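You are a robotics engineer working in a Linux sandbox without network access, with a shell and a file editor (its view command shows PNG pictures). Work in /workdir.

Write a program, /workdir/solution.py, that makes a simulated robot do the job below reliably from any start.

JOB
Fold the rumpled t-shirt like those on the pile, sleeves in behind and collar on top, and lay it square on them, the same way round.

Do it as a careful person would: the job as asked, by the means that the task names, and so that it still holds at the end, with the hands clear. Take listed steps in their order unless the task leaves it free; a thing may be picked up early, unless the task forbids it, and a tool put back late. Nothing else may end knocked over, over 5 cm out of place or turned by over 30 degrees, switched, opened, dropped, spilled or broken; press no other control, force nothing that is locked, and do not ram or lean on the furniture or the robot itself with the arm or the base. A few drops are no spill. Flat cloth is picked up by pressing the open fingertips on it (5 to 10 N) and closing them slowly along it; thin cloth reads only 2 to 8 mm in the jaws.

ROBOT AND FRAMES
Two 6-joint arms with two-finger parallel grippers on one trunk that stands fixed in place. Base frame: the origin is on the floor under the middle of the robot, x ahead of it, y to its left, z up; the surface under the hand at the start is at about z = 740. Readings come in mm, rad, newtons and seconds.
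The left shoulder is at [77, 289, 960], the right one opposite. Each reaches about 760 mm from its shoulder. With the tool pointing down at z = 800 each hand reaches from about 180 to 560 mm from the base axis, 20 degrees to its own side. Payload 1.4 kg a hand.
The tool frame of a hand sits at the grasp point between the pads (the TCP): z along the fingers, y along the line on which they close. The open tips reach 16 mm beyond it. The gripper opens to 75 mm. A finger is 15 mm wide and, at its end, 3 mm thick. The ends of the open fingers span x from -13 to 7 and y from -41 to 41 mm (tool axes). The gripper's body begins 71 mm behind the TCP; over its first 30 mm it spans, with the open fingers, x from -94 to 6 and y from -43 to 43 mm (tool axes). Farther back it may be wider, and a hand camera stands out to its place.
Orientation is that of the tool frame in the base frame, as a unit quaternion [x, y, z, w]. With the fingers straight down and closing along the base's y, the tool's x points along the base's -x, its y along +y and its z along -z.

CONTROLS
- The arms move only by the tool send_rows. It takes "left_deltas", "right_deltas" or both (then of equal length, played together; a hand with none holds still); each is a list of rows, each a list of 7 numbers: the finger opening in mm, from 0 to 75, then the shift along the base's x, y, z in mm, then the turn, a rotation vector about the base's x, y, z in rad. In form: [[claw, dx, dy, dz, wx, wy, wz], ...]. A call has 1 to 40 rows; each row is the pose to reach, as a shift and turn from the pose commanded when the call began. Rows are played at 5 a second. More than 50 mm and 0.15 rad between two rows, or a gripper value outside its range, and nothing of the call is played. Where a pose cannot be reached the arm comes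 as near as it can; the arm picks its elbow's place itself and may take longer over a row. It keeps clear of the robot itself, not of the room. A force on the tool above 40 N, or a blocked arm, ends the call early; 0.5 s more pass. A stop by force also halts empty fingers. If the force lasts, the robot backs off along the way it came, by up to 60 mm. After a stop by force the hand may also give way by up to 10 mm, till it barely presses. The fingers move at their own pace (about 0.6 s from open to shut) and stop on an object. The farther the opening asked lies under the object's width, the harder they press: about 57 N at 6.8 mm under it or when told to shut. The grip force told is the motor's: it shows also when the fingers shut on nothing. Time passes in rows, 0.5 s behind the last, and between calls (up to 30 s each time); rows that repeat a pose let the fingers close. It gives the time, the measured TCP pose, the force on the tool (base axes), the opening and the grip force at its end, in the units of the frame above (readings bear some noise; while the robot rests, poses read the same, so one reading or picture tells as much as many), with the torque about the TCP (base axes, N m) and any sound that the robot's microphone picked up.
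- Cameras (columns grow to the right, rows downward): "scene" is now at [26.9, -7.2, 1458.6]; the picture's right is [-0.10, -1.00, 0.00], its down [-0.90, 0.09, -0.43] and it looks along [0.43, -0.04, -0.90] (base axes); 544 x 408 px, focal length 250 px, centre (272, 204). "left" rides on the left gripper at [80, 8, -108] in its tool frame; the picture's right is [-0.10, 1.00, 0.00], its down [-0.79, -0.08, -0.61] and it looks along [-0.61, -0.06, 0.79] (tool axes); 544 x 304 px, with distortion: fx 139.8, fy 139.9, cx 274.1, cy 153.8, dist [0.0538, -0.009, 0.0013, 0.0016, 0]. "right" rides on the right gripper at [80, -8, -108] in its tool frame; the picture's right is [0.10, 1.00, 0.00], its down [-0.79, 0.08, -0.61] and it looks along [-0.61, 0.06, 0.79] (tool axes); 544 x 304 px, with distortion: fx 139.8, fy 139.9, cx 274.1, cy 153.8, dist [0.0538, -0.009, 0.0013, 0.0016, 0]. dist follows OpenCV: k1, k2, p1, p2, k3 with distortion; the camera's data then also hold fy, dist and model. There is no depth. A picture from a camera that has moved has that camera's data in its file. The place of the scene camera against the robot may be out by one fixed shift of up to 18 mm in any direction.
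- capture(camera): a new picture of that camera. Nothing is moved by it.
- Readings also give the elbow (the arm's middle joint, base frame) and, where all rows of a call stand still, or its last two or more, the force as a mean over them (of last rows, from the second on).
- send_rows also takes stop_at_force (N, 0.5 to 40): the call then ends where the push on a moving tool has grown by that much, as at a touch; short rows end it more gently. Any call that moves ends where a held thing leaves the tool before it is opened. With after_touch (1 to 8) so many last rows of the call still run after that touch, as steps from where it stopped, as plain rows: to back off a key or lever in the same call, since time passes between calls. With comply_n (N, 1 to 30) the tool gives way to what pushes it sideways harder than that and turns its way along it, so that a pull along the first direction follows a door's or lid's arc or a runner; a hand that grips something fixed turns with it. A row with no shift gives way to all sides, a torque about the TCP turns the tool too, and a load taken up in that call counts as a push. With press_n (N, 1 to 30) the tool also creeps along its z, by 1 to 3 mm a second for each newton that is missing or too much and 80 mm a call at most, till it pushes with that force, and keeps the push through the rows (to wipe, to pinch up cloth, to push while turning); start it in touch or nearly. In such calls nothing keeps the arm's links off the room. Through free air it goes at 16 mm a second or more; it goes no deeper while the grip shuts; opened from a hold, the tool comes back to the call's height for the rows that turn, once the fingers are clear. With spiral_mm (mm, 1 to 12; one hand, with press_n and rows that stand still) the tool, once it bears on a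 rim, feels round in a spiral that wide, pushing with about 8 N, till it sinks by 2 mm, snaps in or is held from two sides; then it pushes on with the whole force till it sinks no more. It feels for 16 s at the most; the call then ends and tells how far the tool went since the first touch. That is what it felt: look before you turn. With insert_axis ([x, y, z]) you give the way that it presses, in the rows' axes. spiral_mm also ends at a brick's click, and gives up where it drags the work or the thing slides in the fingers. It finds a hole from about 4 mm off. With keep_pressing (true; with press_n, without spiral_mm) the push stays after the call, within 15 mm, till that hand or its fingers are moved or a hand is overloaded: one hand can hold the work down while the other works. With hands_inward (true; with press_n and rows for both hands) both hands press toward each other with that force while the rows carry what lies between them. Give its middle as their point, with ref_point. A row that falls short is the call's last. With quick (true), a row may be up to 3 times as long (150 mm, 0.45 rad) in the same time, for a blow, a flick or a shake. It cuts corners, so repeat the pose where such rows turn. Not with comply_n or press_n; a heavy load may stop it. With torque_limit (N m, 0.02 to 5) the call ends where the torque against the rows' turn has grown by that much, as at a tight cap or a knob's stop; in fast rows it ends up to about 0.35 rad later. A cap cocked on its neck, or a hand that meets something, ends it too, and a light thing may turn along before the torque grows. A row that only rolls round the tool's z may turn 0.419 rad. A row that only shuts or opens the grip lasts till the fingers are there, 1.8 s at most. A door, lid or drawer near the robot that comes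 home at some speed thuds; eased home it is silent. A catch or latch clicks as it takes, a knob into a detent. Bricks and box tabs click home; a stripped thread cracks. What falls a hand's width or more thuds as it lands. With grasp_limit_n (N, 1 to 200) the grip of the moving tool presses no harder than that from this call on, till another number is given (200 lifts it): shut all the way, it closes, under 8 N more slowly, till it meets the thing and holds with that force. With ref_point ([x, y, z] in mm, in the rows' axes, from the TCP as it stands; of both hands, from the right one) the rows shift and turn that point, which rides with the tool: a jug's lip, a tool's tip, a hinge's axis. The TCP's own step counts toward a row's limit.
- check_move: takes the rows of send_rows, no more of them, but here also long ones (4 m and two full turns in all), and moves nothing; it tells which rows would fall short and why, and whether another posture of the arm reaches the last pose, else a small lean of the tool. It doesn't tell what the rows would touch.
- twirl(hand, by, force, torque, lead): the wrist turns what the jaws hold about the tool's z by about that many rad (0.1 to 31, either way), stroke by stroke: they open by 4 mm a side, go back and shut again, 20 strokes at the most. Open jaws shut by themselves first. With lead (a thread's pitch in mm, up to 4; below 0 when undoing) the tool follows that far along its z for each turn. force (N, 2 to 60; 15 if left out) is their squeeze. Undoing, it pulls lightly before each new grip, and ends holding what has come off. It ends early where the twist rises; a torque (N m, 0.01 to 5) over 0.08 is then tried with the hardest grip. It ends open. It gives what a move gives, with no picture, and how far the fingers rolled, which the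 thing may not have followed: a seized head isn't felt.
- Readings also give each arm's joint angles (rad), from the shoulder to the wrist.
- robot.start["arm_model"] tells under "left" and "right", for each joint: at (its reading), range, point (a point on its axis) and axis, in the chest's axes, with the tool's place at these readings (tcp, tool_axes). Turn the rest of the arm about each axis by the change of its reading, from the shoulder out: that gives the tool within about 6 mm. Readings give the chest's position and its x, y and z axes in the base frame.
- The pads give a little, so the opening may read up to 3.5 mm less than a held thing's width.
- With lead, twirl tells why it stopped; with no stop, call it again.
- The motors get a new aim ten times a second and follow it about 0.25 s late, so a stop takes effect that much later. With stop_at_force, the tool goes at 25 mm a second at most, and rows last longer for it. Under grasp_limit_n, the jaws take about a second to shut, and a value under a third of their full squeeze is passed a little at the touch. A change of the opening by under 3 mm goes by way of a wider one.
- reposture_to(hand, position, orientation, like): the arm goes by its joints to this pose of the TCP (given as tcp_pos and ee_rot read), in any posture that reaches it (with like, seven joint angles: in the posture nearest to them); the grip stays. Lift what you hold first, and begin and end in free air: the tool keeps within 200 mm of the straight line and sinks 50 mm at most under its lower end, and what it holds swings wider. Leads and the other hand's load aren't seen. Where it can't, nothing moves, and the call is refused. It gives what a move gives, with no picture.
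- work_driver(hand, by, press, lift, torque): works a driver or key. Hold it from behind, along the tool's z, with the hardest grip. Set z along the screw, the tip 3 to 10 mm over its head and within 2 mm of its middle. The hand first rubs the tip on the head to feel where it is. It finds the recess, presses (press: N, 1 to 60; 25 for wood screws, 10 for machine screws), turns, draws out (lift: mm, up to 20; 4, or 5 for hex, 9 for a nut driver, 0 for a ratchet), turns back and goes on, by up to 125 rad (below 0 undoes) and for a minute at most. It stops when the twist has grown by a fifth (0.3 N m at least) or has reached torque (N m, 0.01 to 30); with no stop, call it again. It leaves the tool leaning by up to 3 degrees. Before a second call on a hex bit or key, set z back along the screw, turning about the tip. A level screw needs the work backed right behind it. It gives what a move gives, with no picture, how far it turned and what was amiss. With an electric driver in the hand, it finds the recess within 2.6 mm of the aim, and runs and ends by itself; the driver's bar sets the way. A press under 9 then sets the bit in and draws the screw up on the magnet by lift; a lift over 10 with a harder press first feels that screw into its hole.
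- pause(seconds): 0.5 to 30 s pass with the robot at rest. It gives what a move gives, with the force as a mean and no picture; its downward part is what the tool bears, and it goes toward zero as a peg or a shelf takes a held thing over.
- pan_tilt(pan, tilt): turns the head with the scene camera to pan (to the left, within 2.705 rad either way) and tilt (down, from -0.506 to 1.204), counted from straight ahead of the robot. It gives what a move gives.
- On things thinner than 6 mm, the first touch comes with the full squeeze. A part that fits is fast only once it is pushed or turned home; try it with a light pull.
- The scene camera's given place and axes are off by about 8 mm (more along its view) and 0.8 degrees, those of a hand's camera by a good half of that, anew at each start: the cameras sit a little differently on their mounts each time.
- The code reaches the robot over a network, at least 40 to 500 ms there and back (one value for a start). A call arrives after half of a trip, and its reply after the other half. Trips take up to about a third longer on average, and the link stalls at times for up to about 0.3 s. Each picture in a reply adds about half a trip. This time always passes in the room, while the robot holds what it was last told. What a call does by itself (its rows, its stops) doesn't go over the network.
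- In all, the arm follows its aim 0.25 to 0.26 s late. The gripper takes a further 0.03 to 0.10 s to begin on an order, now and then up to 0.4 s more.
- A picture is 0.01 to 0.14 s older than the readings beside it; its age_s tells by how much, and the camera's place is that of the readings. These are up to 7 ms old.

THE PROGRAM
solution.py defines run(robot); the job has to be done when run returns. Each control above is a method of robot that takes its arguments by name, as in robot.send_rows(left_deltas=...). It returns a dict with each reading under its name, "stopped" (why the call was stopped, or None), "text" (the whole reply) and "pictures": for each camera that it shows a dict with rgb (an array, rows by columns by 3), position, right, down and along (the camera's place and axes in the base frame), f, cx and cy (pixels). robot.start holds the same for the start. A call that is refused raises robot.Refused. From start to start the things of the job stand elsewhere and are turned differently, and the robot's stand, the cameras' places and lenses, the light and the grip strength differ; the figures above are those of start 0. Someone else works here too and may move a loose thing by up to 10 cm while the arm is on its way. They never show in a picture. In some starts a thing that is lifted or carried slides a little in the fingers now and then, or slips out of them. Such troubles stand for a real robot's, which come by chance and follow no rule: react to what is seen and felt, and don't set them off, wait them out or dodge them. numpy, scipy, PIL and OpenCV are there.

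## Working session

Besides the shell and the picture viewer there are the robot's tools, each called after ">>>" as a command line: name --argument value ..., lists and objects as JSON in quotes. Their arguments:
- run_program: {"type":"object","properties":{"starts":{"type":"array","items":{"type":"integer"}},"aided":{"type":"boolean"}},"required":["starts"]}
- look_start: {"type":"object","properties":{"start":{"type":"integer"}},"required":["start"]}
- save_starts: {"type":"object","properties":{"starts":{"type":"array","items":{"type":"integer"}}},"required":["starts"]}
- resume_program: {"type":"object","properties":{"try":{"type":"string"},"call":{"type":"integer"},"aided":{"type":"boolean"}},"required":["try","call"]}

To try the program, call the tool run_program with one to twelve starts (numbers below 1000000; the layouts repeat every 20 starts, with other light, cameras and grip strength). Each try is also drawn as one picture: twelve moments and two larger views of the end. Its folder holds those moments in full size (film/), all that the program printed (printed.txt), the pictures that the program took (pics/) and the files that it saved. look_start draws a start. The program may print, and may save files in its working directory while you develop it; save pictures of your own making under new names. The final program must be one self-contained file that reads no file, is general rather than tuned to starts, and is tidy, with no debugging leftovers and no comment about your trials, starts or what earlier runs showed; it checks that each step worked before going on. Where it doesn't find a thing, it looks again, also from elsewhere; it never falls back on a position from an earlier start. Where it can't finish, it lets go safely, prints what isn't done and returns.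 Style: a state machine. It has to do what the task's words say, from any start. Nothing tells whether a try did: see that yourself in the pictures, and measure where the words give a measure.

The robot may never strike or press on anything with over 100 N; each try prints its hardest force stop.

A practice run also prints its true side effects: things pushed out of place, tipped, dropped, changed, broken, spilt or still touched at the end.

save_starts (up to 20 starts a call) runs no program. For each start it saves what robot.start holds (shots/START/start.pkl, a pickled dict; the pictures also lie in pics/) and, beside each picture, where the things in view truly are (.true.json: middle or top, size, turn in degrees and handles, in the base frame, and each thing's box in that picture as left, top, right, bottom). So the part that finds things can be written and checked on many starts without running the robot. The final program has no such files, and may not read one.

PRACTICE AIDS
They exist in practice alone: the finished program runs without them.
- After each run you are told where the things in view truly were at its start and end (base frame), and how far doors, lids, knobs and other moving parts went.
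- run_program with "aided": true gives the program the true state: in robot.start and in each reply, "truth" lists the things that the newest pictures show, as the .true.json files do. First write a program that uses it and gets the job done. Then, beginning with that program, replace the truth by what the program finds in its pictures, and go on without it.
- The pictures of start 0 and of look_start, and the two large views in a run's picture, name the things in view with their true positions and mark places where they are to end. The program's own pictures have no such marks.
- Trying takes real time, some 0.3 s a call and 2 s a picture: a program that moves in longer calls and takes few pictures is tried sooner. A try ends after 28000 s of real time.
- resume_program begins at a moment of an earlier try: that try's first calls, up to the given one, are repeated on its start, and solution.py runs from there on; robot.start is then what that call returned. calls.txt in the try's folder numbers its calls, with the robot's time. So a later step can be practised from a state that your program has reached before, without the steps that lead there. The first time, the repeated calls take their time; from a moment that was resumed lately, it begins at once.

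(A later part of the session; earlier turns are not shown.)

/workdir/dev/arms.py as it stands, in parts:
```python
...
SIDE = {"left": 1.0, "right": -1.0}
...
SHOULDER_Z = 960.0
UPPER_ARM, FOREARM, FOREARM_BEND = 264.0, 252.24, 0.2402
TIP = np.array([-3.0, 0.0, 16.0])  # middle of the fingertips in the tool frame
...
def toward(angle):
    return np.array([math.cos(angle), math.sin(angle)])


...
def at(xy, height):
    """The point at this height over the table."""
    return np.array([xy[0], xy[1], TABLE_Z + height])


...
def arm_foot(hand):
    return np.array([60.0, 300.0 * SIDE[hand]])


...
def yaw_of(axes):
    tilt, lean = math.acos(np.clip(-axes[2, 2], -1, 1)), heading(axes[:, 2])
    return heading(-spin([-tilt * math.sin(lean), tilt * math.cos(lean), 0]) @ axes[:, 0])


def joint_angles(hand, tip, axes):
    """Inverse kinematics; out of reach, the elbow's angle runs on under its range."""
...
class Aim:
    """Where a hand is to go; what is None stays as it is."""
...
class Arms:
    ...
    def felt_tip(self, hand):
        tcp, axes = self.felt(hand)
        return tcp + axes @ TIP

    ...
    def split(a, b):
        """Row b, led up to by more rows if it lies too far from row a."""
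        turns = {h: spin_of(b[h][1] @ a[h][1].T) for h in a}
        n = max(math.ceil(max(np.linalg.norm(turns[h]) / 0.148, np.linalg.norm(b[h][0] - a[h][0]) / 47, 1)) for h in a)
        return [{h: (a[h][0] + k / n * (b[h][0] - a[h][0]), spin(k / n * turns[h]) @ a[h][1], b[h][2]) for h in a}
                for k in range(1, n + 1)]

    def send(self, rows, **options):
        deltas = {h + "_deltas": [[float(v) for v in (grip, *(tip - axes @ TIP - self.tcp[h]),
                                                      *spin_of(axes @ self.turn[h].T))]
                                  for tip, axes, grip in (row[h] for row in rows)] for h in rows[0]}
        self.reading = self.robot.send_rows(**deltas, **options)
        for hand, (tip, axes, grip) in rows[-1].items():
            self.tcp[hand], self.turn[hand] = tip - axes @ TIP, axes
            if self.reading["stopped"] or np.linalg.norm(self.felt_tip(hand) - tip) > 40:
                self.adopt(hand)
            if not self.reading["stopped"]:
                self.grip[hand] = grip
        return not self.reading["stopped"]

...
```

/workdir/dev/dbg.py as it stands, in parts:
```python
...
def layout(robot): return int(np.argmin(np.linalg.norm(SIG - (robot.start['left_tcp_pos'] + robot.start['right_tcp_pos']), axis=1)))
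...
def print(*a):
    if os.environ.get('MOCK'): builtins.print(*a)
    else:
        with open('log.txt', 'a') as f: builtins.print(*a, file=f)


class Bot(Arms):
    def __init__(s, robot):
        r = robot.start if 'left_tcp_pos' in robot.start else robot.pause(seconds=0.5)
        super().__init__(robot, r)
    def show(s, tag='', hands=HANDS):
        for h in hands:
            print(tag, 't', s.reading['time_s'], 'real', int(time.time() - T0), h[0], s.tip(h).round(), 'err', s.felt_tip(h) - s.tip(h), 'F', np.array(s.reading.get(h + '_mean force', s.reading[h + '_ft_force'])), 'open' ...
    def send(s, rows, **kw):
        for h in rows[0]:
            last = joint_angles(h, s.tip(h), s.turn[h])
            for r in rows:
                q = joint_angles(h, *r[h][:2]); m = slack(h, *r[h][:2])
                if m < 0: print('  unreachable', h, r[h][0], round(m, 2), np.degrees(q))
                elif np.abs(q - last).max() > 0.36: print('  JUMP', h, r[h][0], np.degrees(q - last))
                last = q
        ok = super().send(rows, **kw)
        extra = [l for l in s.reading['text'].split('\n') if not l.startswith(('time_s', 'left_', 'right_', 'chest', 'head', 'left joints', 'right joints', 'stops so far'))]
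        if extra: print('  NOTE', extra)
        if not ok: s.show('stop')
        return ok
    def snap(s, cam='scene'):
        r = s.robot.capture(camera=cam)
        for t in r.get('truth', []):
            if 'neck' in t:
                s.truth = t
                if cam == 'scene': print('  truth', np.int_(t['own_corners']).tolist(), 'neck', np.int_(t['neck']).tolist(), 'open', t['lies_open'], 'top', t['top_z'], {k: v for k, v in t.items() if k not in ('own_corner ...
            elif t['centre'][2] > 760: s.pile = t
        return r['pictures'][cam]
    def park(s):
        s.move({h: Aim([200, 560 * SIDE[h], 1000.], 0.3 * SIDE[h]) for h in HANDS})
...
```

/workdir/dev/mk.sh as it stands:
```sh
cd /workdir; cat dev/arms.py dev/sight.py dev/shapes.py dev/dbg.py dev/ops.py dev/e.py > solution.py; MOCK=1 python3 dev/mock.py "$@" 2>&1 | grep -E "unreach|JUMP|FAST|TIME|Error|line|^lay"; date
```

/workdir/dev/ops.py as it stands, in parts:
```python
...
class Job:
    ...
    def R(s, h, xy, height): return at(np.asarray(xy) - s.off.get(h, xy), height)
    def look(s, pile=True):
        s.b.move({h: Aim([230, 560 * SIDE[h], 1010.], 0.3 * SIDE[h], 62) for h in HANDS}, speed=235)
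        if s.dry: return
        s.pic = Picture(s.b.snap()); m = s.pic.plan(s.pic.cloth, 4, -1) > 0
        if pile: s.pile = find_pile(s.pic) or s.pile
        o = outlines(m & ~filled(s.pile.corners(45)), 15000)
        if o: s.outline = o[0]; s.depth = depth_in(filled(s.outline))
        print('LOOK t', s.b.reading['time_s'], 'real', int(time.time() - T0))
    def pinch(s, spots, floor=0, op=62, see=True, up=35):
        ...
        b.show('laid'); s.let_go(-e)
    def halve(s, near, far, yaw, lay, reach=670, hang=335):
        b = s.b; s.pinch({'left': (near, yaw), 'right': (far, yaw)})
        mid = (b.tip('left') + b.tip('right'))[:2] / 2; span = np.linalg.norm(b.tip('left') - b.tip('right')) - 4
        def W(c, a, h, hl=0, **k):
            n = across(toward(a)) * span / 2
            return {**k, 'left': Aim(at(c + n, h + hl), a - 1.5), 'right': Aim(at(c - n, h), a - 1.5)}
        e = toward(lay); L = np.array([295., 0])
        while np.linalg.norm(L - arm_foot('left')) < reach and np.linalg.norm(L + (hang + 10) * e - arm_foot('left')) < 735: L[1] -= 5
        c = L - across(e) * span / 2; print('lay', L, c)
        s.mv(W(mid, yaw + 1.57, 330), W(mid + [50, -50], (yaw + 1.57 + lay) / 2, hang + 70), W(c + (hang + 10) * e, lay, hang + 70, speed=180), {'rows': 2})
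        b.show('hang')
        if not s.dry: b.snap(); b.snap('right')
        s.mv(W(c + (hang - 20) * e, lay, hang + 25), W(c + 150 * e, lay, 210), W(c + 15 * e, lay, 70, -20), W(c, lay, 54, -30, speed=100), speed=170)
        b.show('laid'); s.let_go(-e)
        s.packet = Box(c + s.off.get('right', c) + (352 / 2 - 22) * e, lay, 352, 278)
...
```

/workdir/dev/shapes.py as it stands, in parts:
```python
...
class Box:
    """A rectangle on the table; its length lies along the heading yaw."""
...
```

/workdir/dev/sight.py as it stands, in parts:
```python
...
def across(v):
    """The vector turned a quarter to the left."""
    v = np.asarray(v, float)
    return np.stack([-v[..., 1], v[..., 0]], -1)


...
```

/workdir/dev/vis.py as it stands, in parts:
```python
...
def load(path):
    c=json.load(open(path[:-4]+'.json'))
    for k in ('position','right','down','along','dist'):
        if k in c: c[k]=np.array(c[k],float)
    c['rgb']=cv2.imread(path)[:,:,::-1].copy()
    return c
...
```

>>> run_program --starts '[0,1,2,3,4,5,6,7,8,9,10,11]' --aided true

```text
start 0: the program ran to its end; ended at 11 s after 201 calls; force stops 0; side effects: none; picture: runs/011_start0/film.png
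truly, at the start (base frame, mm): blue t-shirt middle [454.0, 0.0, 753.0], its own corners (two of the hem, then the upper outer ends) [[685.0, 111.0, 742.0], [616.0, -321.0, 742.0], [287.0, -79.0, 741.0], [340.0, -78.0, 751.0]], the middle of its top edge [347.0, 169.0, 747.0], 46% lying open
truly, at the end (base frame, mm): blue t-shirt middle [454.0, 0.0, 753.0], its own corners (two of the hem, then the upper outer ends) [[685.0, 111.0, 742.0], [616.0, -321.0, 742.0], [287.0, -79.0, 741.0], [340.0, -78.0, 751.0]], the middle of its top edge [347.0, 169.0, 747.0], 46% lying open; folded blue t-shirt middle [506.0, -534.0, 769.0], turned -92.0 degrees; folded blue t-shirt middle [511.0, -545.0, 749.0], turned -95.0 degrees

start 1: the program ran to its end; ended at 83 s after 201 calls; force stops 0; side effects: none; picture: runs/011_start1/film.png
truly, at the start (base frame, mm): blue t-shirt middle [454.0, 5.0, 753.0], its own corners (two of the hem, then the upper outer ends) [[681.0, 125.0, 742.0], [627.0, -310.0, 742.0], [290.0, -80.0, 741.0], [342.0, -77.0, 751.0]], the middle of its top edge [340.0, 170.0, 747.0], 46% lying open
truly, at the end (base frame, mm): blue t-shirt middle [454.0, 5.0, 753.0], its own corners (two of the hem, then the upper outer ends) [[681.0, 125.0, 742.0], [627.0, -310.0, 742.0], [290.0, -80.0, 741.0], [342.0, -77.0, 751.0]], the middle of its top edge [340.0, 170.0, 747.0], 46% lying open; folded blue t-shirt middle [446.0, -553.0, 769.0], turned -94.0 degrees; folded blue t-shirt middle [451.0, -566.0, 749.0], turned -96.0 degrees

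start 2: the program ran to its end; ended at 90 s after 201 calls; force stops 0; side effects: none; picture: runs/011_start2/film.png
truly, at the start (base frame, mm): blue t-shirt middle [424.0, 10.0, 753.0], its own corners (two of the hem, then the upper outer ends) [[649.0, 134.0, 742.0], [603.0, -302.0, 742.0], [262.0, -78.0, 741.0], [314.0, -74.0, 751.0]], the middle of its top edge [308.0, 173.0, 747.0], 46% lying open
truly, at the end (base frame, mm): blue t-shirt middle [424.0, 10.0, 753.0], its own corners (two of the hem, then the upper outer ends) [[649.0, 134.0, 742.0], [603.0, -302.0, 742.0], [262.0, -78.0, 741.0], [314.0, -74.0, 751.0]], the middle of its top edge [308.0, 173.0, 747.0], 46% lying open; folded blue t-shirt middle [437.0, -541.0, 769.0], turned -85.0 degrees; folded blue t-shirt middle [442.0, -544.0, 749.0], turned -88.0 degrees

start 3: the program ran to its end; ended at 61 s after 201 calls; force stops 0; side effects: none; picture: runs/011_start3/film.png
truly, at the start (base frame, mm): blue t-shirt middle [385.0, 79.0, 753.0], its own corners (two of the hem, then the upper outer ends) [[630.0, 154.0, 742.0], [496.0, -263.0, 742.0], [208.0, 26.0, 741.0], [260.0, 20.0, 751.0]], the middle of its top edge [304.0, 262.0, 747.0], 46% lying open; folded blue t-shirt middle [393.0, -491.0, 769.0], turned -93.0 degrees
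truly, at the end (base frame, mm): blue t-shirt middle [385.0, 79.0, 753.0], its own corners (two of the hem, then the upper outer ends) [[630.0, 154.0, 742.0], [496.0, -263.0, 742.0], [208.0, 26.0, 741.0], [260.0, 20.0, 751.0]], the middle of its top edge [304.0, 262.0, 747.0], 46% lying open; folded blue t-shirt middle [393.0, -491.0, 769.0], turned -93.0 degrees; folded blue t-shirt middle [398.0, -503.0, 749.0], turned -95.0 degrees

start 4: the program ran to its end; ended at 25 s after 201 calls; force stops 0; side effects: none; picture: runs/011_start4/film.png
truly, at the start (base frame, mm): blue t-shirt middle [421.0, 9.0, 753.0], its own corners (two of the hem, then the upper outer ends) [[653.0, 118.0, 742.0], [579.0, -314.0, 742.0], [253.0, -68.0, 741.0], [305.0, -68.0, 751.0]], the middle of its top edge [315.0, 179.0, 747.0], 46% lying open
truly, at the end (base frame, mm): blue t-shirt middle [421.0, 9.0, 753.0], its own corners (two of the hem, then the upper outer ends) [[653.0, 118.0, 742.0], [579.0, -314.0, 742.0], [253.0, -68.0, 741.0], [305.0, -68.0, 751.0]], the middle of its top edge [315.0, 179.0, 747.0], 46% lying open; folded blue t-shirt middle [512.0, -533.0, 769.0], turned -99.0 degrees; folded blue t-shirt middle [515.0, -542.0, 749.0], turned -102.0 degrees

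start 5: the program ran to its end; ended at 48 s after 201 calls; force stops 0; side effects: none; picture: runs/011_start5/film.png
truly, at the start (base frame, mm): blue t-shirt middle [402.0, 6.0, 753.0], its own corners (two of the hem, then the upper outer ends) [[633.0, 118.0, 742.0], [564.0, -315.0, 742.0], [235.0, -73.0, 741.0], [288.0, -72.0, 751.0]], the middle of its top edge [294.0, 175.0, 747.0], 46% lying open; folded blue t-shirt middle [463.0, -537.0, 769.0], turned -76.0 degrees; folded blue t-shirt middle [468.0, -541.0, 749.0], turned -78.0 degrees
truly, at the end (base frame, mm): blue t-shirt middle [402.0, 6.0, 753.0], its own corners (two of the hem, then the upper outer ends) [[633.0, 118.0, 742.0], [564.0, -315.0, 742.0], [235.0, -73.0, 741.0], [288.0, -72.0, 751.0]], the middle of its top edge [294.0, 175.0, 747.0], 46% lying open; folded blue t-shirt middle [463.0, -537.0, 769.0], turned -76.0 degrees; folded blue t-shirt middle [468.0, -541.0, 749.0], turned -78.0 degrees

start 6: the program ran to its end; ended at 36 s after 201 calls; force stops 0; side effects: none; picture: runs/011_start6/film.png
truly, at the start (base frame, mm): blue t-shirt middle [374.0, 7.0, 753.0], its own corners (two of the hem, then the upper outer ends) [[605.0, 119.0, 742.0], [537.0, -314.0, 742.0], [207.0, -73.0, 741.0], [260.0, -71.0, 751.0]], the middle of its top edge [266.0, 175.0, 747.0], 46% lying open; folded blue t-shirt middle [422.0, -524.0, 769.0], turned -87.0 degrees; folded blue t-shirt middle [427.0, -530.0, 749.0], turned -90.0 degrees
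truly, at the end (base frame, mm): blue t-shirt middle [374.0, 7.0, 753.0], its own corners (two of the hem, then the upper outer ends) [[605.0, 119.0, 742.0], [537.0, -314.0, 742.0], [207.0, -73.0, 741.0], [260.0, -71.0, 751.0]], the middle of its top edge [266.0, 175.0, 747.0], 46% lying open; folded blue t-shirt middle [422.0, -524.0, 769.0], turned -87.0 degrees; folded blue t-shirt middle [427.0, -530.0, 749.0], turned -90.0 degrees

start 7: the program ran to its end; ended at 29 s after 201 calls; force stops 0; side effects: none; picture: runs/011_start7/film.png
truly, at the start (base frame, mm): blue t-shirt middle [475.0, 52.0, 753.0], its own corners (two of the hem, then the upper outer ends) [[710.0, 153.0, 742.0], [624.0, -276.0, 742.0], [305.0, -21.0, 741.0], [357.0, -22.0, 751.0]], the middle of its top edge [374.0, 224.0, 747.0], 45% lying open
truly, at the end (base frame, mm): blue t-shirt middle [475.0, 52.0, 753.0], its own corners (two of the hem, then the upper outer ends) [[710.0, 153.0, 742.0], [624.0, -276.0, 742.0], [305.0, -21.0, 741.0], [357.0, -22.0, 751.0]], the middle of its top edge [374.0, 224.0, 747.0], 45% lying open; folded blue t-shirt middle [488.0, -488.0, 769.0], turned -97.0 degrees; folded blue t-shirt middle [491.0, -500.0, 749.0], turned -100.0 degrees

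start 8: the program ran to its end; ended at 69 s after 201 calls; force stops 0; side effects: none; picture: runs/011_start8/film.png
truly, at the start (base frame, mm): blue t-shirt middle [445.0, 0.0, 753.0], its own corners (two of the hem, then the upper outer ends) [[680.0, 104.0, 742.0], [597.0, -326.0, 742.0], [276.0, -74.0, 741.0], [328.0, -74.0, 751.0]], the middle of its top edge [343.0, 172.0, 747.0], 45% lying open
truly, at the end (base frame, mm): blue t-shirt middle [445.0, 0.0, 753.0], its own corners (two of the hem, then the upper outer ends) [[680.0, 104.0, 742.0], [597.0, -326.0, 742.0], [276.0, -74.0, 741.0], [328.0, -74.0, 751.0]], the middle of its top edge [343.0, 172.0, 747.0], 45% lying open; folded blue t-shirt middle [467.0, -541.0, 769.0], turned -92.0 degrees; folded blue t-shirt middle [472.0, -553.0, 749.0], turned -95.0 degrees

start 9: the program ran to its end; ended at 17 s after 201 calls; force stops 0; side effects: none; picture: runs/011_start9/film.png
truly, at the start (base frame, mm): blue t-shirt middle [395.0, 51.0, 753.0], its own corners (two of the hem, then the upper outer ends) [[626.0, 163.0, 742.0], [557.0, -270.0, 742.0], [228.0, -28.0, 741.0], [281.0, -27.0, 751.0]], the middle of its top edge [287.0, 220.0, 747.0], 46% lying open
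truly, at the end (base frame, mm): blue t-shirt middle [395.0, 51.0, 753.0], its own corners (two of the hem, then the upper outer ends) [[626.0, 163.0, 742.0], [557.0, -270.0, 742.0], [228.0, -28.0, 741.0], [281.0, -27.0, 751.0]], the middle of its top edge [287.0, 220.0, 747.0], 46% lying open; folded blue t-shirt middle [462.0, -475.0, 769.0], turned -96.0 degrees; folded blue t-shirt middle [466.0, -488.0, 749.0], turned -99.0 degrees

start 10: the program ran to its end; ended at 75 s after 201 calls; force stops 0; side effects: none; picture: runs/011_start10/film.png
truly, at the start (base frame, mm): blue t-shirt middle [377.0, 112.0, 753.0], its own corners (two of the hem, then the upper outer ends) [[596.0, 245.0, 742.0], [569.0, -192.0, 742.0], [218.0, 16.0, 741.0], [270.0, 23.0, 751.0]], the middle of its top edge [253.0, 269.0, 747.0], 45% lying open; folded blue t-shirt middle [419.0, -412.0, 769.0], turned -96.0 degrees
truly, at the end (base frame, mm): blue t-shirt middle [377.0, 112.0, 753.0], its own corners (two of the hem, then the upper outer ends) [[596.0, 245.0, 742.0], [569.0, -192.0, 742.0], [218.0, 16.0, 741.0], [270.0, 23.0, 751.0]], the middle of its top edge [253.0, 269.0, 747.0], 45% lying open; folded blue t-shirt middle [419.0, -412.0, 769.0], turned -96.0 degrees; folded blue t-shirt middle [423.0, -425.0, 749.0], turned -99.0 degrees

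start 11: the program ran to its end; ended at 59 s after 201 calls; force stops 0; side effects: none; picture: runs/011_start11/film.png
truly, at the start (base frame, mm): blue t-shirt middle [431.0, 34.0, 753.0], its own corners (two of the hem, then the upper outer ends) [[674.0, 115.0, 742.0], [550.0, -306.0, 742.0], [255.0, -23.0, 741.0], [307.0, -28.0, 751.0]], the middle of its top edge [346.0, 215.0, 747.0], 46% lying open; folded blue t-shirt middle [467.0, -554.0, 769.0], turned -89.0 degrees; folded blue t-shirt middle [473.0, -562.0, 749.0], turned -92.0 degrees
truly, at the end (base frame, mm): blue t-shirt middle [431.0, 34.0, 753.0], its own corners (two of the hem, then the upper outer ends) [[674.0, 115.0, 742.0], [550.0, -306.0, 742.0], [255.0, -23.0, 741.0], [307.0, -28.0, 751.0]], the middle of its top edge [346.0, 215.0, 747.0], 46% lying open; folded blue t-shirt middle [467.0, -554.0, 769.0], turned -89.0 degrees; folded blue t-shirt middle [473.0, -562.0, 749.0], turned -92.0 degrees
```

```bash
cd /workdir; python3 - <<'E'
import pickle,glob,re,collections
D=sum([pickle.load(open(f,'rb')) for f in glob.glob('runs/011*/chk.pkl')],[]);print(len(D))
for t,n in collections.Counter(re.sub(r'[-\d.]+','#',t)[:230] for p,t in D).most_common(8): print(n,t)
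E
```

```text
2400
2093 every row is in reach
106 left hand would fall short: row # (row #: the arm would meet the other arm; short by # mm and # rad; another posture of the arm reaches the last pose)
right hand would fall short: row # (row #: the arm would meet the other arm; sh
62 left hand would fall short: row # (row #: the arm would meet the other arm; short by # mm and # rad; another posture of the arm reaches the last pose)
44 right hand would fall short: row # (row #: the arm would meet the robot's body; short by # mm and # rad; no clear posture reaches the last pose from here; it does with the tool turned by [#, #, #] rad about the base axes)
39 right hand would fall short: row # (row #: the arm would meet the robot's body; short by # mm and # rad; no clear posture reaches the last pose from here)
26 left hand would fall short: row # (row #: the arm would meet the robot's body; short by # mm and # rad; no clear posture reaches the last pose from here; it does with the tool turned by [#, #, #] rad about the base axes)
19 left hand would fall short: row # (row #: the arm would meet the robot's body; short by # mm and # rad; no clear posture reaches the last pose from here)
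11 right hand would fall short: row # (row #: the arm would meet the other arm; short by # mm and # rad; another posture of the arm reaches the last pose)
```

```bash
cd /workdir; cat > dev/t_col.py <<'E'
import pickle,glob
exec(open('dev/arms.py').read())
from scipy.optimize import minimize
np.set_printoptions(precision=1,suppress=True,linewidth=200)
D=sum([pickle.load(open(f,'rb')) for f in glob.glob('runs/011*/chk.pkl')],[])
def balls(hand,tip,axes):
    q=joint_angles(hand,tip,axes);out=np.array([*toward(-SIDE[hand]*q[0]),0]);up=np.array([0,0,1.])
    sh=np.array([*arm_foot(hand),SHOULDER_Z])+20*out;el=sh+UPPER_ARM*(math.sin(q[1])*out+math.cos(q[1])*up)
    pitch=q[3]+q[1]+q[2]-math.pi/2;w=tip-182.3*axes[:,2]-41*axes[:,0];pj=w-74*(math.cos(pitch)*out-math.sin(pitch)*up)
    T=lambda *v:tip+axes@(np.array(v,float)-TIP)
    return np.array([el,(el+pj)/2,(el+3*pj)/4,pj,w,T(-44,0,-125),T(-44,25,-85),T(-44,-25,-85),T(80,0,-115),T(30,0,-120),T(-15,0,-35),T(-75,0,-85)])
A=[(p,'other arm' in t) for p,t in D if len(p)==2]
M=np.array([np.linalg.norm(balls('left',*p['left'])[:,None]-balls('right',*p['right']),axis=2) for p,_ in A]);y=np.array([c for _,c in A])*2-1
r0=np.array([60,45,45,50,45,45,40,40,30,20,25,30.])
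gap=lambda r:(M-r[:,None]-r).min((1,2))
f=lambda r:np.logaddexp(0,y*gap(r)/4).sum()+((r-r0)**2).sum()/200
r=minimize(f,r0,method='Powell').x;g=gap(r);print(r,(y>0).sum(),((g<0)!=(y>0)).sum(),np.sort(g[y>0])[-12:],np.sort(g[y<0])[:12])
for p,t in []: pass
B=[(h,*p[h],'body' in t) for p,t in D if len(p)==1 for h in p]
X=np.array([balls(*b[:3]) for b in B]);y=np.array([b[3] for b in B])*2-1
def gap(r):
    d=np.stack([X[...,0]-155,np.abs(X[...,1])-r[12],np.abs(X[...,2]-r[13])-r[14]],-1);return (np.linalg.norm(np.maximum(d,0),axis=2)+np.minimum(d.max(2),0)-r[:12]).min(1)
r0=np.r_[r,400,880,12]
f=lambda r:np.logaddexp(0,y*gap(r)/4).sum()+((r-r0)**2).sum()/400
r=minimize(f,r0,method='Powell').x;g=gap(r);print(r,(y>0).sum(),((g<0)!=(y>0)).sum(),np.sort(g[y>0])[-12:],np.sort(g[y<0])[:12])
for b in sorted(B,key=lambda b:b[1][0]):
    if abs(yaw_of(b[2]))>1.2 and abs(b[1][1])<380 and b[1][0]<235: print(b[0][0],b[1],round(yaw_of(b[2]),1),np.degrees(b[2][0,2]).round(),b[3])
E
python3 dev/t_col.py
```

```text
[77.5 34.5 62.  28.5 69.5 37.7 20.3  8.2 26.3 20.  24.9 -4.3] 179 128 [28.7 28.8 29.7 31.7 32.1 33.1 36.1 37.7 38.3 39.6 46.1 47.3] [-43.3 -40.4 -36.8 -29.8 -25.7 -24.7 -20.6 -19.7 -18.  -17.8 -15.6 -15.3]
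[ 77.5  34.5  62.   28.5  97.7  37.7  53.2   8.2  14.9  30.4  53.4  -4.3 413.2 845.1  13.1] 125 43 [ 3.4  4.   4.7  5.8  6.2  6.2  6.5  6.8  6.9  7.5  8.3 11.8] [-21.5 -17.2 -12.7 -10.5 -10.2  -8.9  -5.4  -4.7  -4.5  -4.2  -3.1  -2.7]
l [170.6 138.2 778.2] -1.5 -20.0 True
l [171.8 142.8 777.4] -1.3 -7.0 True
r [ 173.2 -213.   775.8] 1.4 -19.0 True
r [ 174.5 -261.6  792.7] 1.3 3.0 True
l [175.  238.2 790.9] 1.3 -6.0 True
r [ 176.2 -253.8  772.5] -1.6 -8.0 True
r [177.9  12.9 789.7] 1.3 -1.0 True
r [ 178.6 -349.2  797.9] -1.5 -11.0 True
r [186.8  24.3 757.3] 1.3 -2.0 True
l [191.  215.1 796.3] -1.3 -0.0 True
r [ 191.9 -200.4  746.4] -1.6 -12.0 True
r [ 192.7 -126.4  745. ] 1.5 4.0 True
l [194.6 347.2 742. ] -1.4 -4.0 True
r [196.7 -32.3 782.8] 1.2 1.0 True
l [198.7 -61.7 772.8] -1.4 4.0 True
l [199.8 204.3 759.2] -1.4 -1.0 True
r [ 202.3 -354.7  766. ] -1.4 9.0 True
r [ 204.6 -275.1  794.6] -1.6 4.0 True
r [ 205.3 -373.3  755.6] -1.3 -17.0 False
l [206.5 -72.7 787.8] -1.4 3.0 True
r [ 208.5 -174.6  775.4] 1.5 -11.0 False
r [ 208.5 -174.3  762.6] -1.2 6.0 True
r [209.6 -20.9 791.4] 1.3 6.0 True
l [210.4 250.8 768. ] -1.5 -9.0 False
r [ 211.5 -342.6  781.1] 1.6 7.0 True
r [ 211.8 -351.4  786.7] 1.5 0.0 True
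r [ 212.  -150.9  792.1] 1.3 10.0 True
l [214.1 196.2 770.3] 1.6 -22.0 False
l [214.7 249.1 781.2] -1.3 2.0 True
r [ 214.7 -106.5  745.8] 1.3 1.0 True
l [215.1 260.8 773.4] -1.4 -3.0 True
r [ 215.4 -262.3  770.6] -1.6 -19.0 False
r [ 216.  -296.7  794.9] -1.3 -9.0 False
l [216.4  70.8 777.8] -1.6 -22.0 False
l [216.5  67.9 761.5] -1.6 16.0 True
r [217.6  35.9 773.5] 1.5 16.0 True
l [217.9 172.7 799.6] -1.4 -21.0 False
r [ 218.1 -226.1  748.5] 1.6 -17.0 False
r [ 218.9 -165.6  751.8] -1.3 1.0 True
r [ 219.5 -342.2  744.8] -1.2 -4.0 False
r [220.4 -56.8 773.3] 1.3 6.0 True
l [220.5 202.4 759. ] -1.3 5.0 True
l [220.9 159.7 752. ] -1.5 -9.0 False
r [ 221.6 -260.6  754.2] 1.2 -12.0 False
l [222.9 161.  767.9] -1.6 9.0 True
r [226.8   0.  766.5] 1.5 1.0 False
r [ 228.4 -126.3  763.8] -1.2 -11.0 False
r [ 230.5 -212.   788.9] 1.4 -13.0 False
r [ 230.7 -231.5  760.1] -1.3 -7.0 False
l [233.4 123.2 752.8] -1.4 3.0 False
r [233.5  76.3 788.3] 1.4 -13.0 False
```

```bash
cd /workdir; cat > /tmp/a.py <<'E'
exec(open('dev/t_col.py').read().split('r0=')[0])
D2=[(p,t) for p,t in D if len(p)==2]
kind=np.array([('left hand' in t)+2*('right hand' in t) for p,t in D2])
L=np.array([p['left'][0] for p,t in D2]);R=np.array([p['right'][0] for p,t in D2])
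w=M[:,4,4];mn=M[:,1:6,1:6].min((1,2))
for k in range(4): print(k,(kind==k).sum(),'Ly',np.percentile(L[kind==k,1],[5,50,95]),'Lx',np.percentile(L[kind==k,0],[5,50,95]),'z',np.percentile(L[kind==k,2],[5,50,95]),'min',np.percentile(mn[kind==k],[1,5,50,95,99]))
for a in range(40,220,10): s=(mn>=a)&(mn<a+10);print(a,s.sum(),np.bincount(kind[s],minlength=4))
E
python3 /tmp/a.py
```

```text
0 1618 Ly [-179.3   13.8  175.1] Lx [291.9 381.1 475.7] z [ 750.6  802.9 1104.2] min [ 97.3 132.2 208.  301.4 338.6]
1 65 Ly [-179.3   30.9  122.3] Lx [284.2 343.6 434.8] z [750.2 786.7 818.6] min [ 91.7  98.2 142.5 217.2 229.9]
2 11 Ly [-49.4  97.1 147.8] Lx [276.6 355.9 440. ] z [752.2 791.5 835.5] min [ 65.2  69.5 105.1 119.2 120.1]
3 106 Ly [-99.7  41.  128.1] Lx [281.3 352.5 440.5] z [752.9 790.4 820.2] min [ 35.   52.2 109.4 186.  197.4]
40 1 [0 0 0 1]
50 4 [1 0 0 3]
60 12 [4 0 1 7]
70 8 [1 0 1 6]
80 18 [ 6  1  1 10]
90 23 [ 7  3  0 13]
100 24 [ 4  3  5 12]
110 36 [19  3  2 12]
120 48 [32  8  1  7]
130 63 [44  9  0 10]
140 71 [58 10  0  3]
150 85 [77  3  0  5]
160 107 [97  5  0  5]
170 114 [107   4   0   3]
180 129 [123   5   0   1]
190 143 [136   3   0   4]
200 112 [109   2   0   1]
210 116 [112   4   0   0]
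```

```bash
cd /workdir; cat >> /tmp/a.py <<'E'
for i in list(np.flatnonzero((mn<85)&(kind==0))[:8])+list(np.flatnonzero((mn>175)&(kind>0))[:12]):
    p=D2[i][0];print(kind[i],np.unravel_index(M[i].argmin(),(12,12)),M[i].min().round(),L[i].round(),R[i].round(),[round(yaw_of(p[h][1]),1) for h in p],D2[i][1][60:105])
E
python3 /tmp/a.py | tail -20 | sed 's/np.int64//g'
```

```text
0 ((6), (8)) 62.0 [284.  53. 808.] [520.  19. 808.] [-1.3, 0.3] 
0 ((11), (8)) 50.0 [341.  44. 799.] [555.  33. 799.] [-0.8, 0.2] 
0 ((3), (1)) 80.0 [406. -18. 763.] [652. -21. 763.] [-0.4, -0.6] 
0 ((11), (8)) 50.0 [320. -53. 755.] [557. -48. 755.] [-0.5, 0.2] 
0 ((6), (8)) 52.0 [298. -26. 808.] [502. -42. 808.] [-0.9, 0.3] 
0 ((6), (8)) 55.0 [294.  48. 799.] [501.   3. 799.] [-1.4, 0.1] 
0 ((11), (8)) 19.0 [334.  17. 750.] [538. -16. 750.] [-0.6, 0.2] 
0 ((3), (1)) 64.0 [315. -23. 787.] [534. -45. 787.] [-0.8, -0.3] 
3 ((11), (8)) 128.0 [305.  53. 814.] [535.  -5. 814.] [0.3, -1.3]  the other arm; short by 18.0 mm and 0.017 ra
1 ((11), (8)) 104.0 [354.  91. 936.] [475. -73. 936.] [-1.1, -1.1]  the other arm; short by 11.0 mm and 0.052 ra
1 ((11), (8)) 118.0 [ 296. -193.  999.] [ 519. -246.  999.] [-0.5, -0.1]  the other arm; short by 9.0 mm and 0.017 rad
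3 ((11), (8)) 94.0 [372. 142. 886.] [554.  27. 886.] [-0.6, -1.4]  the other arm; short by 18.0 mm and 0.07 rad
1 ((7), (8)) 97.0 [314.  79. 759.] [491. -36. 759.] [0.3, -0.6]  the other arm; short by 11.0 mm and 0.017 ra
1 ((11), (8)) 77.0 [389. -40. 791.] [ 543. -175.  791.] [-0.8, -1.0]  the other arm; short by 6.0 mm and 0.017 rad
3 ((11), (8)) 102.0 [352.  -9. 766.] [ 492. -193.  766.] [-0.4, -1.5]  the other arm; short by 13.0 mm and 0.017 ra
1 ((11), (8)) 153.0 [ 287. -220.  796.] [ 526. -231.  796.] [-0.6, 0.1]  the robot's body; short by 13.0 mm and 0.017
1 ((11), (8)) 95.0 [442. 129. 761.] [654.  -1. 761.] [-1.4, -1.3]  the other arm; short by 9.0 mm and 0.052 rad
1 ((11), (8)) 81.0 [316.  47. 816.] [ 449. -132.  816.] [-1.3, -1.4]  the other arm; short by 19.0 mm and 0.087 ra
3 ((6), (8)) 88.0 [390.  92. 764.] [520. -61. 764.] [-1.1, -1.4]  the other arm; short by 37.0 mm and 0.157 ra
3 ((7), (8)) 98.0 [389. -25. 782.] [ 525. -178.  782.] [0.2, -1.3]  the other arm; short by 13.0 mm and 0.0 rad;
```

```bash
cd /workdir; python3 - <<'E'
s=open('dev/dbg.py').read()
s=s.replace("class Bot(Arms):",'''def balls(hand, tip, axes):
    q=joint_angles(hand,tip,axes);out=np.array([*toward(-SIDE[hand]*q[0]),0]);up=np.array([0,0,1.])
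    sh=np.array([*arm_foot(hand),SHOULDER_Z])+20*out;el=sh+UPPER_ARM*(math.sin(q[1])*out+math.cos(q[1])*up)
    pitch=q[3]+q[1]+q[2]-math.pi/2;w=tip-182.3*axes[:,2]-41*axes[:,0];pj=w-74*(math.cos(pitch)*out-math.sin(pitch)*up)
    T=lambda *v:tip+axes@(np.array(v,float)-TIP)
    return np.array([sh,(sh+el)/2,el,(el+pj)/2,(el+3*pj)/4,pj,w,T(-44,0,-125),T(-44,0,-85),T(90,0,-112),T(-15,0,-35)])
RAD=np.array([65,55,70,55,55,60,65,55,62,38,40.])
class Bot(Arms):''')
s=s.replace("        ok = super().send(rows, **kw)\n",'''        if len(rows[0]) == 2:
            G = np.array([np.linalg.norm(balls('left', *r['left'][:2])[:, None] - balls('right', *r['right'][:2]), axis=2) - RAD[:, None] - RAD for r in rows])
            i = np.unravel_index(G.argmin(), G.shape)
            if G.min() < 25: print('  GAP', int(G.min()), np.array(i), rows[i[0]]['left'][0], rows[i[0]]['right'][0])
        for h in rows[0]:
            low = min(balls(h, *r[h][:2])[9, 2] for r in rows) - 30
            if low < 785: print('  CAMLOW', h, int(low), rows[-1][h][0])
        ok = super().send(rows, **kw)
''')
open('dev/dbg.py','w').write(s)
s=open('dev/arms.py').read()
s=s.replace('''            if self.reading["stopped"] or np.linalg.norm(self.felt_tip(hand) - tip) > 40:''','''            fell_short = hand + " hand out of reach" in self.reading["text"]
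            if self.reading["stopped"] or np.linalg.norm(self.felt_tip(hand) - tip) > (12 if fell_short else 45):''')
open('dev/arms.py','w').write(s)
s=open('dev/ops.py').read()
s=s.replace("s.pinch({'left': (near, yaw), 'right': (far, yaw)})","s.pinch({'left': (near, yaw + tw), 'right': (far, yaw + tw)})").replace("hang=335):","hang=335, tw=0.55):")
s=s.replace("Aim(at(c + n, h + hl), a - 1.5), 'right': Aim(at(c - n, h), a - 1.5)","Aim(at(c + n, h + hl), a - 1.57 + tw), 'right': Aim(at(c - n, h), a - 1.57 + tw)")
open('dev/ops.py','w').write(s)
E
sed -i 's/|^lay"/|^lay|GAP|CAMLOW"/' dev/mk.sh
cat > dev/e.py <<'E'
def run(robot):
    k = layout(robot); j = Job(robot, True); j.pile = Box(np.array([450., -540]), 0, 342, 271); A = np.array
    robot.pan_tilt(pan=0, tilt=1.0); j.look()
    sk = [-0.05, -0.1, -0.15][k % 3]; e = toward(sk); o = A([280, [-260, -170][k // 3]]) + 304 * across(e)
    j.halve(o, o + 226 * e, sk, [0, 0.18, 0.35][k % 3]); j.look()
E
sh dev/mk.sh 0 2 3 5
```

```text
  GAP 17 [16  5  4] [295.2  43.6 865. ] [520.9  32.3 865. ]
  GAP 17 [2 5 4] [295.2  43.6 810. ] [520.9  32.3 810. ]
  GAP 17 [0 5 4] [295.2  43.6 803. ] [520.9  32.3 803. ]
  GAP 17 [0 5 4] [295.2  43.6 817. ] [520.9  32.3 817. ]
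lay [ 295. -155.] [ 295. -266.]
  GAP 19 [0 5 4] [295.6  43.6 888.2] [520.5  32.3 888.2]
TIME 24.9
  GAP 20 [16  5  4] [325.4  40.6 865. ] [548.9   6.8 865. ]
  GAP 20 [2 5 4] [325.4  40.6 810. ] [548.9   6.8 810. ]
  GAP 20 [0 5 4] [325.4  40.6 803. ] [548.9   6.8 803. ]
  GAP 20 [0 5 4] [325.4  40.6 817. ] [548.9   6.8 817. ]
lay [ 295. -300.] [ 333.1 -404.3]
  GAP 20 [1 5 5] [326.2  40.5 931.4] [548.1   6.9 931.4]
  CAMLOW left 782 [ 295. -300.  764.]
  CAMLOW left 782 [ 257.4 -313.7  874. ]
TIME 25.099999999999998
  GAP 8 [18  6  6] [295.2 133.6 865. ] [520.9 122.3 865. ]
  GAP 8 [2 6 6] [295.2 133.6 810. ] [520.9 122.3 810. ]
  GAP 8 [0 6 6] [295.2 133.6 803. ] [520.9 122.3 803. ]
  GAP 8 [2 6 6] [295.2 133.6 845. ] [520.9 122.3 845. ]
lay [ 295. -155.] [ 295. -266.]
  GAP 11 [0 6 6] [295.6 133.6 888.2] [520.5 122.3 888.2]
TIME 25.7
  GAP 6 [17  6  6] [325.4 130.6 865. ] [548.9  96.8 865. ]
  GAP 6 [2 6 6] [325.4 130.6 810. ] [548.9  96.8 810. ]
  GAP 6 [0 6 6] [325.4 130.6 803. ] [548.9  96.8 803. ]
  GAP 6 [2 6 6] [325.4 130.6 845. ] [548.9  96.8 845. ]
lay [ 295. -300.] [ 333.1 -404.3]
  GAP 11 [0 6 6] [325.8 130.5 888.2] [548.5  96.9 888.2]
  CAMLOW left 782 [ 295. -300.  764.]
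  CAMLOW left 782 [ 257.4 -313.7  874. ]
TIME 25.900000000000002
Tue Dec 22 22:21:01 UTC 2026
```

>>> run_program --starts '[0,2,3,5]' --aided true

```text
start 0: the program ran to its end; ended at 20 s after 10 calls; force stops 0; side effects: none; picture: runs/012_start0/film.png
truly, at the start (base frame, mm): blue t-shirt middle [454.0, 0.0, 753.0], its own corners (two of the hem, then the upper outer ends) [[685.0, 111.0, 742.0], [616.0, -321.0, 742.0], [287.0, -79.0, 741.0], [340.0, -78.0, 751.0]], the middle of its top edge [347.0, 169.0, 747.0], 46% lying open
truly, at the end (base frame, mm): blue t-shirt middle [454.0, 0.0, 753.0], its own corners (two of the hem, then the upper outer ends) [[685.0, 111.0, 742.0], [616.0, -321.0, 742.0], [287.0, -79.0, 741.0], [340.0, -78.0, 751.0]], the middle of its top edge [347.0, 169.0, 747.0], 46% lying open; folded blue t-shirt middle [506.0, -534.0, 769.0], turned -92.0 degrees; folded blue t-shirt middle [511.0, -545.0, 749.0], turned -95.0 degrees

start 2: the program ran to its end; ended at 27 s after 10 calls; force stops 0; side effects: none; picture: runs/012_start2/film.png
truly, at the start (base frame, mm): blue t-shirt middle [424.0, 10.0, 753.0], its own corners (two of the hem, then the upper outer ends) [[649.0, 134.0, 742.0], [603.0, -302.0, 742.0], [262.0, -78.0, 741.0], [314.0, -74.0, 751.0]], the middle of its top edge [308.0, 173.0, 747.0], 46% lying open
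truly, at the end (base frame, mm): blue t-shirt middle [424.0, 10.0, 753.0], its own corners (two of the hem, then the upper outer ends) [[649.0, 134.0, 742.0], [603.0, -302.0, 742.0], [262.0, -78.0, 741.0], [314.0, -74.0, 751.0]], the middle of its top edge [308.0, 173.0, 747.0], 46% lying open; folded blue t-shirt middle [437.0, -541.0, 769.0], turned -85.0 degrees; folded blue t-shirt middle [442.0, -544.0, 749.0], turned -88.0 degrees

start 3: the program crashed; ended at 13 s after 6 calls; force stops 0; side effects: none; picture: runs/012_start3/film.png
truly, at the start (base frame, mm): blue t-shirt middle [385.0, 79.0, 753.0], its own corners (two of the hem, then the upper outer ends) [[630.0, 154.0, 742.0], [496.0, -263.0, 742.0], [208.0, 26.0, 741.0], [260.0, 20.0, 751.0]], the middle of its top edge [304.0, 262.0, 747.0], 46% lying open; folded blue t-shirt middle [393.0, -491.0, 769.0], turned -93.0 degrees
truly, at the end (base frame, mm): blue t-shirt middle [385.0, 79.0, 753.0], its own corners (two of the hem, then the upper outer ends) [[630.0, 154.0, 742.0], [496.0, -263.0, 742.0], [208.0, 26.0, 741.0], [260.0, 20.0, 751.0]], the middle of its top edge [304.0, 262.0, 747.0], 46% lying open
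Traceback (most recent call last):
  File "solution.py", line 612, in run
    j.halve(o, o + 226 * e, sk, [0, 0.18, 0.35][k % 3]); j.look()
    ~~~~~~~^^^^^^^^^^^^^^^^^^^^^^^^^^^^^^^^^^^^^^^^^^^^
  File "solution.py", line 581, in halve
    b = s.b; s.pinch({'left': (near, yaw + tw), 'right': (far, yaw + tw)})
             ~~~~~~~^^^^^^^^^^^^^^^^^^^^^^^^^^^^^^^^^^^^^^^^^^^^^^^^^^^^^^
  File "solution.py", line 553, in pinch
    s.mv(A(up), speed=80); b.show('up', H)
    ~~~~^^^^^^^^^^^^^^^^^
  File "solution.py", line 529, in mv
    if not s.b.move(*a, **k): raise Fail(s.b.reading['stopped'])
                              ^^^^^^^^^^^^^^^^^^^^^^^^^^^^^^^^^^
<run_path>.Fail: stopped in row 2 (left hand): the arm was blocked (arm near the other arm); the commanded pose is now the measured one

start 5: the program ran to its end; ended at 27 s after 10 calls; force stops 0; side effects: none; picture: runs/012_start5/film.png
truly, at the start (base frame, mm): blue t-shirt middle [402.0, 6.0, 753.0], its own corners (two of the hem, then the upper outer ends) [[633.0, 118.0, 742.0], [564.0, -315.0, 742.0], [235.0, -73.0, 741.0], [288.0, -72.0, 751.0]], the middle of its top edge [294.0, 175.0, 747.0], 46% lying open; folded blue t-shirt middle [463.0, -537.0, 769.0], turned -76.0 degrees; folded blue t-shirt middle [468.0, -541.0, 749.0], turned -78.0 degrees
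truly, at the end (base frame, mm): blue t-shirt middle [402.0, 6.0, 753.0], its own corners (two of the hem, then the upper outer ends) [[633.0, 118.0, 742.0], [564.0, -315.0, 742.0], [235.0, -73.0, 741.0], [288.0, -72.0, 751.0]], the middle of its top edge [294.0, 175.0, 747.0], 46% lying open; folded blue t-shirt middle [463.0, -537.0, 769.0], turned -76.0 degrees; folded blue t-shirt middle [468.0, -541.0, 749.0], turned -78.0 degrees
```

```bash
cd /workdir; grep -E "NOTE|^press|^hang|^laid|stop" runs/012*/log.txt | cut -c10-200
```

```text
start0/log.txt:press t 9.6 real 8 l [298.  42. 810.] err [-3.5  3.2  2.2] F [-0.6 -0.3  1.7] open 62.0 0.0
start0/log.txt:press t 9.6 real 8 r [525.  35. 810.] err [-3.3 -0.7  0.3] F [ 0.6 -0.3  2.5] open 62.0 0.1
start0/log.txt:  NOTE ['left hand out of reach, approached as far as the arm can: row 2 (row 2: the arm would meet the other arm; short by 23.0 mm and 0.0 rad)']
start0/log.txt:hang t 13.1 real 12 l [300.  40. 906.] err [0. 0. 0.] F [-0.8  1.4 -1.9] open 0.0 43.9
start0/log.txt:hang t 13.1 real 12 r [523.  31. 927.] err [0. 0. 0.] F [3.6 4.  0.6] open 0.0 44.2
start0/log.txt:  NOTE ['left hand out of reach, approached as far as the arm can: row 2 (row 2: the arm would meet the other arm; short by 24.0 mm and 0.087 rad)']
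start0/log.txt:laid t 14.2 real 14 l [328.  22. 926.] err [0. 0. 0.] F [-4.4  2.8 -1.9] open 0.0 42.8
start0/log.txt:laid t 14.2 real 14 r [540. -24. 952.] err [0. 0. 0.] F [7.1 4.  1.9] open 0.0 43.6
start2/log.txt:press t 11.0 real 9 l [331.  36. 810.] err [-2.6  1.8  2.2] F [-0.6  0.3  1.9] open 62.1 0.0
start2/log.txt:press t 11.0 real 9 r [555.  10. 810.] err [-4.6 -1.6  1.8] F [-0.5  0.1  2.2] open 62.1 0.2
start2/log.txt:  NOTE ['left hand out of reach, approached as far as the arm can: row 2 (row 2: the arm would meet the other arm; short by 37.0 mm and 0.0 rad)']
start2/log.txt:hang t 15.7 real 15 l [332.  35. 893.] err [0. 0. 0.] F [ 0.   0.3 -2.3] open 0.0 37.0
start2/log.txt:hang t 15.7 real 15 r [555.   7. 928.] err [0. 0. 0.] F [6.9 4.4 1.3] open 0.0 39.5
start2/log.txt:laid t 23.0 real 23 l [ 295. -300.  764.] err [-1.6  4.3  2. ] F [-3.2  8.2  0.5] open 0.0 37.3
start2/log.txt:laid t 23.0 real 23 r [ 371. -508.  794.] err [-3.9  3.4  2.6] F [ 4.7 -2.2 -2.2] open 0.0 40.4
start2/log.txt:  NOTE ["left hand out of reach, approached as far as the arm can: row 3 (row 3: the arm would meet the robot's body; short by 19.0 mm and 0.0 rad)"]
start2/log.txt:  NOTE ["left hand out of reach, approached as far as the arm can: row 1 (row 1: the arm would meet the robot's body; short by 30.0 mm and 0.122 rad)"]
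start3/log.txt:  NOTE ['right hand out of reach, approached as far as the arm can: row 18 (row 18: the arm would meet the other arm; short by 20.0 mm and 0.017 rad)']
start3/log.txt:  NOTE ['right hand out of reach, approached as far as the arm can: row 2 (row 2: the arm would meet the other arm; short by 16.0 mm and 0.0 rad)']
start3/log.txt:press t 10.6 real 11 l [293. 134. 886.] err [0. 0. 0.] F [ 0.3 -0.4  2.7] open 62.5 0.1
start3/log.txt:press t 10.6 real 11 r [518. 122. 902.] err [0. 0. 0.] F [-0.4 -0.8  1.9] open 61.9 0.0
start3/log.txt:  NOTE ['right hand out of reach, approached as far as the arm can: row 1 (row 1: the arm would meet the other arm; short by 21.0 mm and 0.017 rad)']
start3/log.txt:  NOTE ['stopped in row 2 (left hand): the arm was blocked (arm near the other arm); the commanded pose is now the measured one']
start3/log.txt:stop t 12.7 real 14 l [295. 133. 854.] err [0. 0. 0.] F [ 0.6 -0.5  0.7] open 0.0 36.3
start3/log.txt:stop t 12.7 real 14 r [520. 122. 880.] err [0. 0. 0.] F [-3.1 -3.2 -1.4] open 0.0 39.9
start5/log.txt:  NOTE ['right hand out of reach, approached as far as the arm can: row 18 (row 18: the arm would meet the other arm; short by 31.0 mm and 0.035 rad)']
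start5/log.txt:  NOTE ['right hand out of reach, approached as far as the arm can: row 4 (row 4: the arm would meet the other arm; short by 20.0 mm and 0.017 rad)']
start5/log.txt:press t 10.7 real 11 l [331. 131. 810.] err [-2.2 -1.2  0.7] F [-0.1 -0.1  1.7] open 62.1 0.2
start5/log.txt:press t 10.7 real 11 r [550.  96. 838.] err [0. 0. 0.] F [ 0.2 -0.9  0.8] open 61.9 0.0
start5/log.txt:  NOTE ['right hand out of reach, approached as far as the arm can: row 1 (row 1: the arm would meet the other arm; short by 14.0 mm and 0.017 rad)']
start5/log.txt:  NOTE ['left hand out of reach, approached as far as the arm can: row 1 (row 1: the arm would meet the other arm; short by 7.0 mm and 0.0 rad)']
start5/log.txt:hang t 19.3 real 21 l [ 619. -182. 1145.] err [-0.8  4.2  1.2] F [-7.1  5.9 -1.8] open 0.0 42.0
start5/log.txt:hang t 19.3 real 21 r [ 694. -388. 1145.] err [  1.5   0.7 -11.2] F [-3.   1.1 -0.5] open 0.0 45.1
start5/log.txt:laid t 23.7 real 25 l [ 295. -300.  764.] err [-1.9  3.8  4.6] F [-0.6  2.2  1.3] open 0.0 41.7
start5/log.txt:laid t 23.7 real 25 r [ 370. -507.  794.] err [-1.8  2.4 -9.5] F [ 4.9 -2.4 -1.7] open 0.0 44.6
start5/log.txt:  NOTE ["left hand out of reach, approached as far as the arm can: row 3 (row 3: the arm would meet the robot's body; short by 16.0 mm and 0.0 rad)"]
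start5/log.txt:  NOTE ["left hand out of reach, approached as far as the arm can: row 1 (row 1: the arm would meet the robot's body; short by 32.0 mm and 0.122 rad)"]
```

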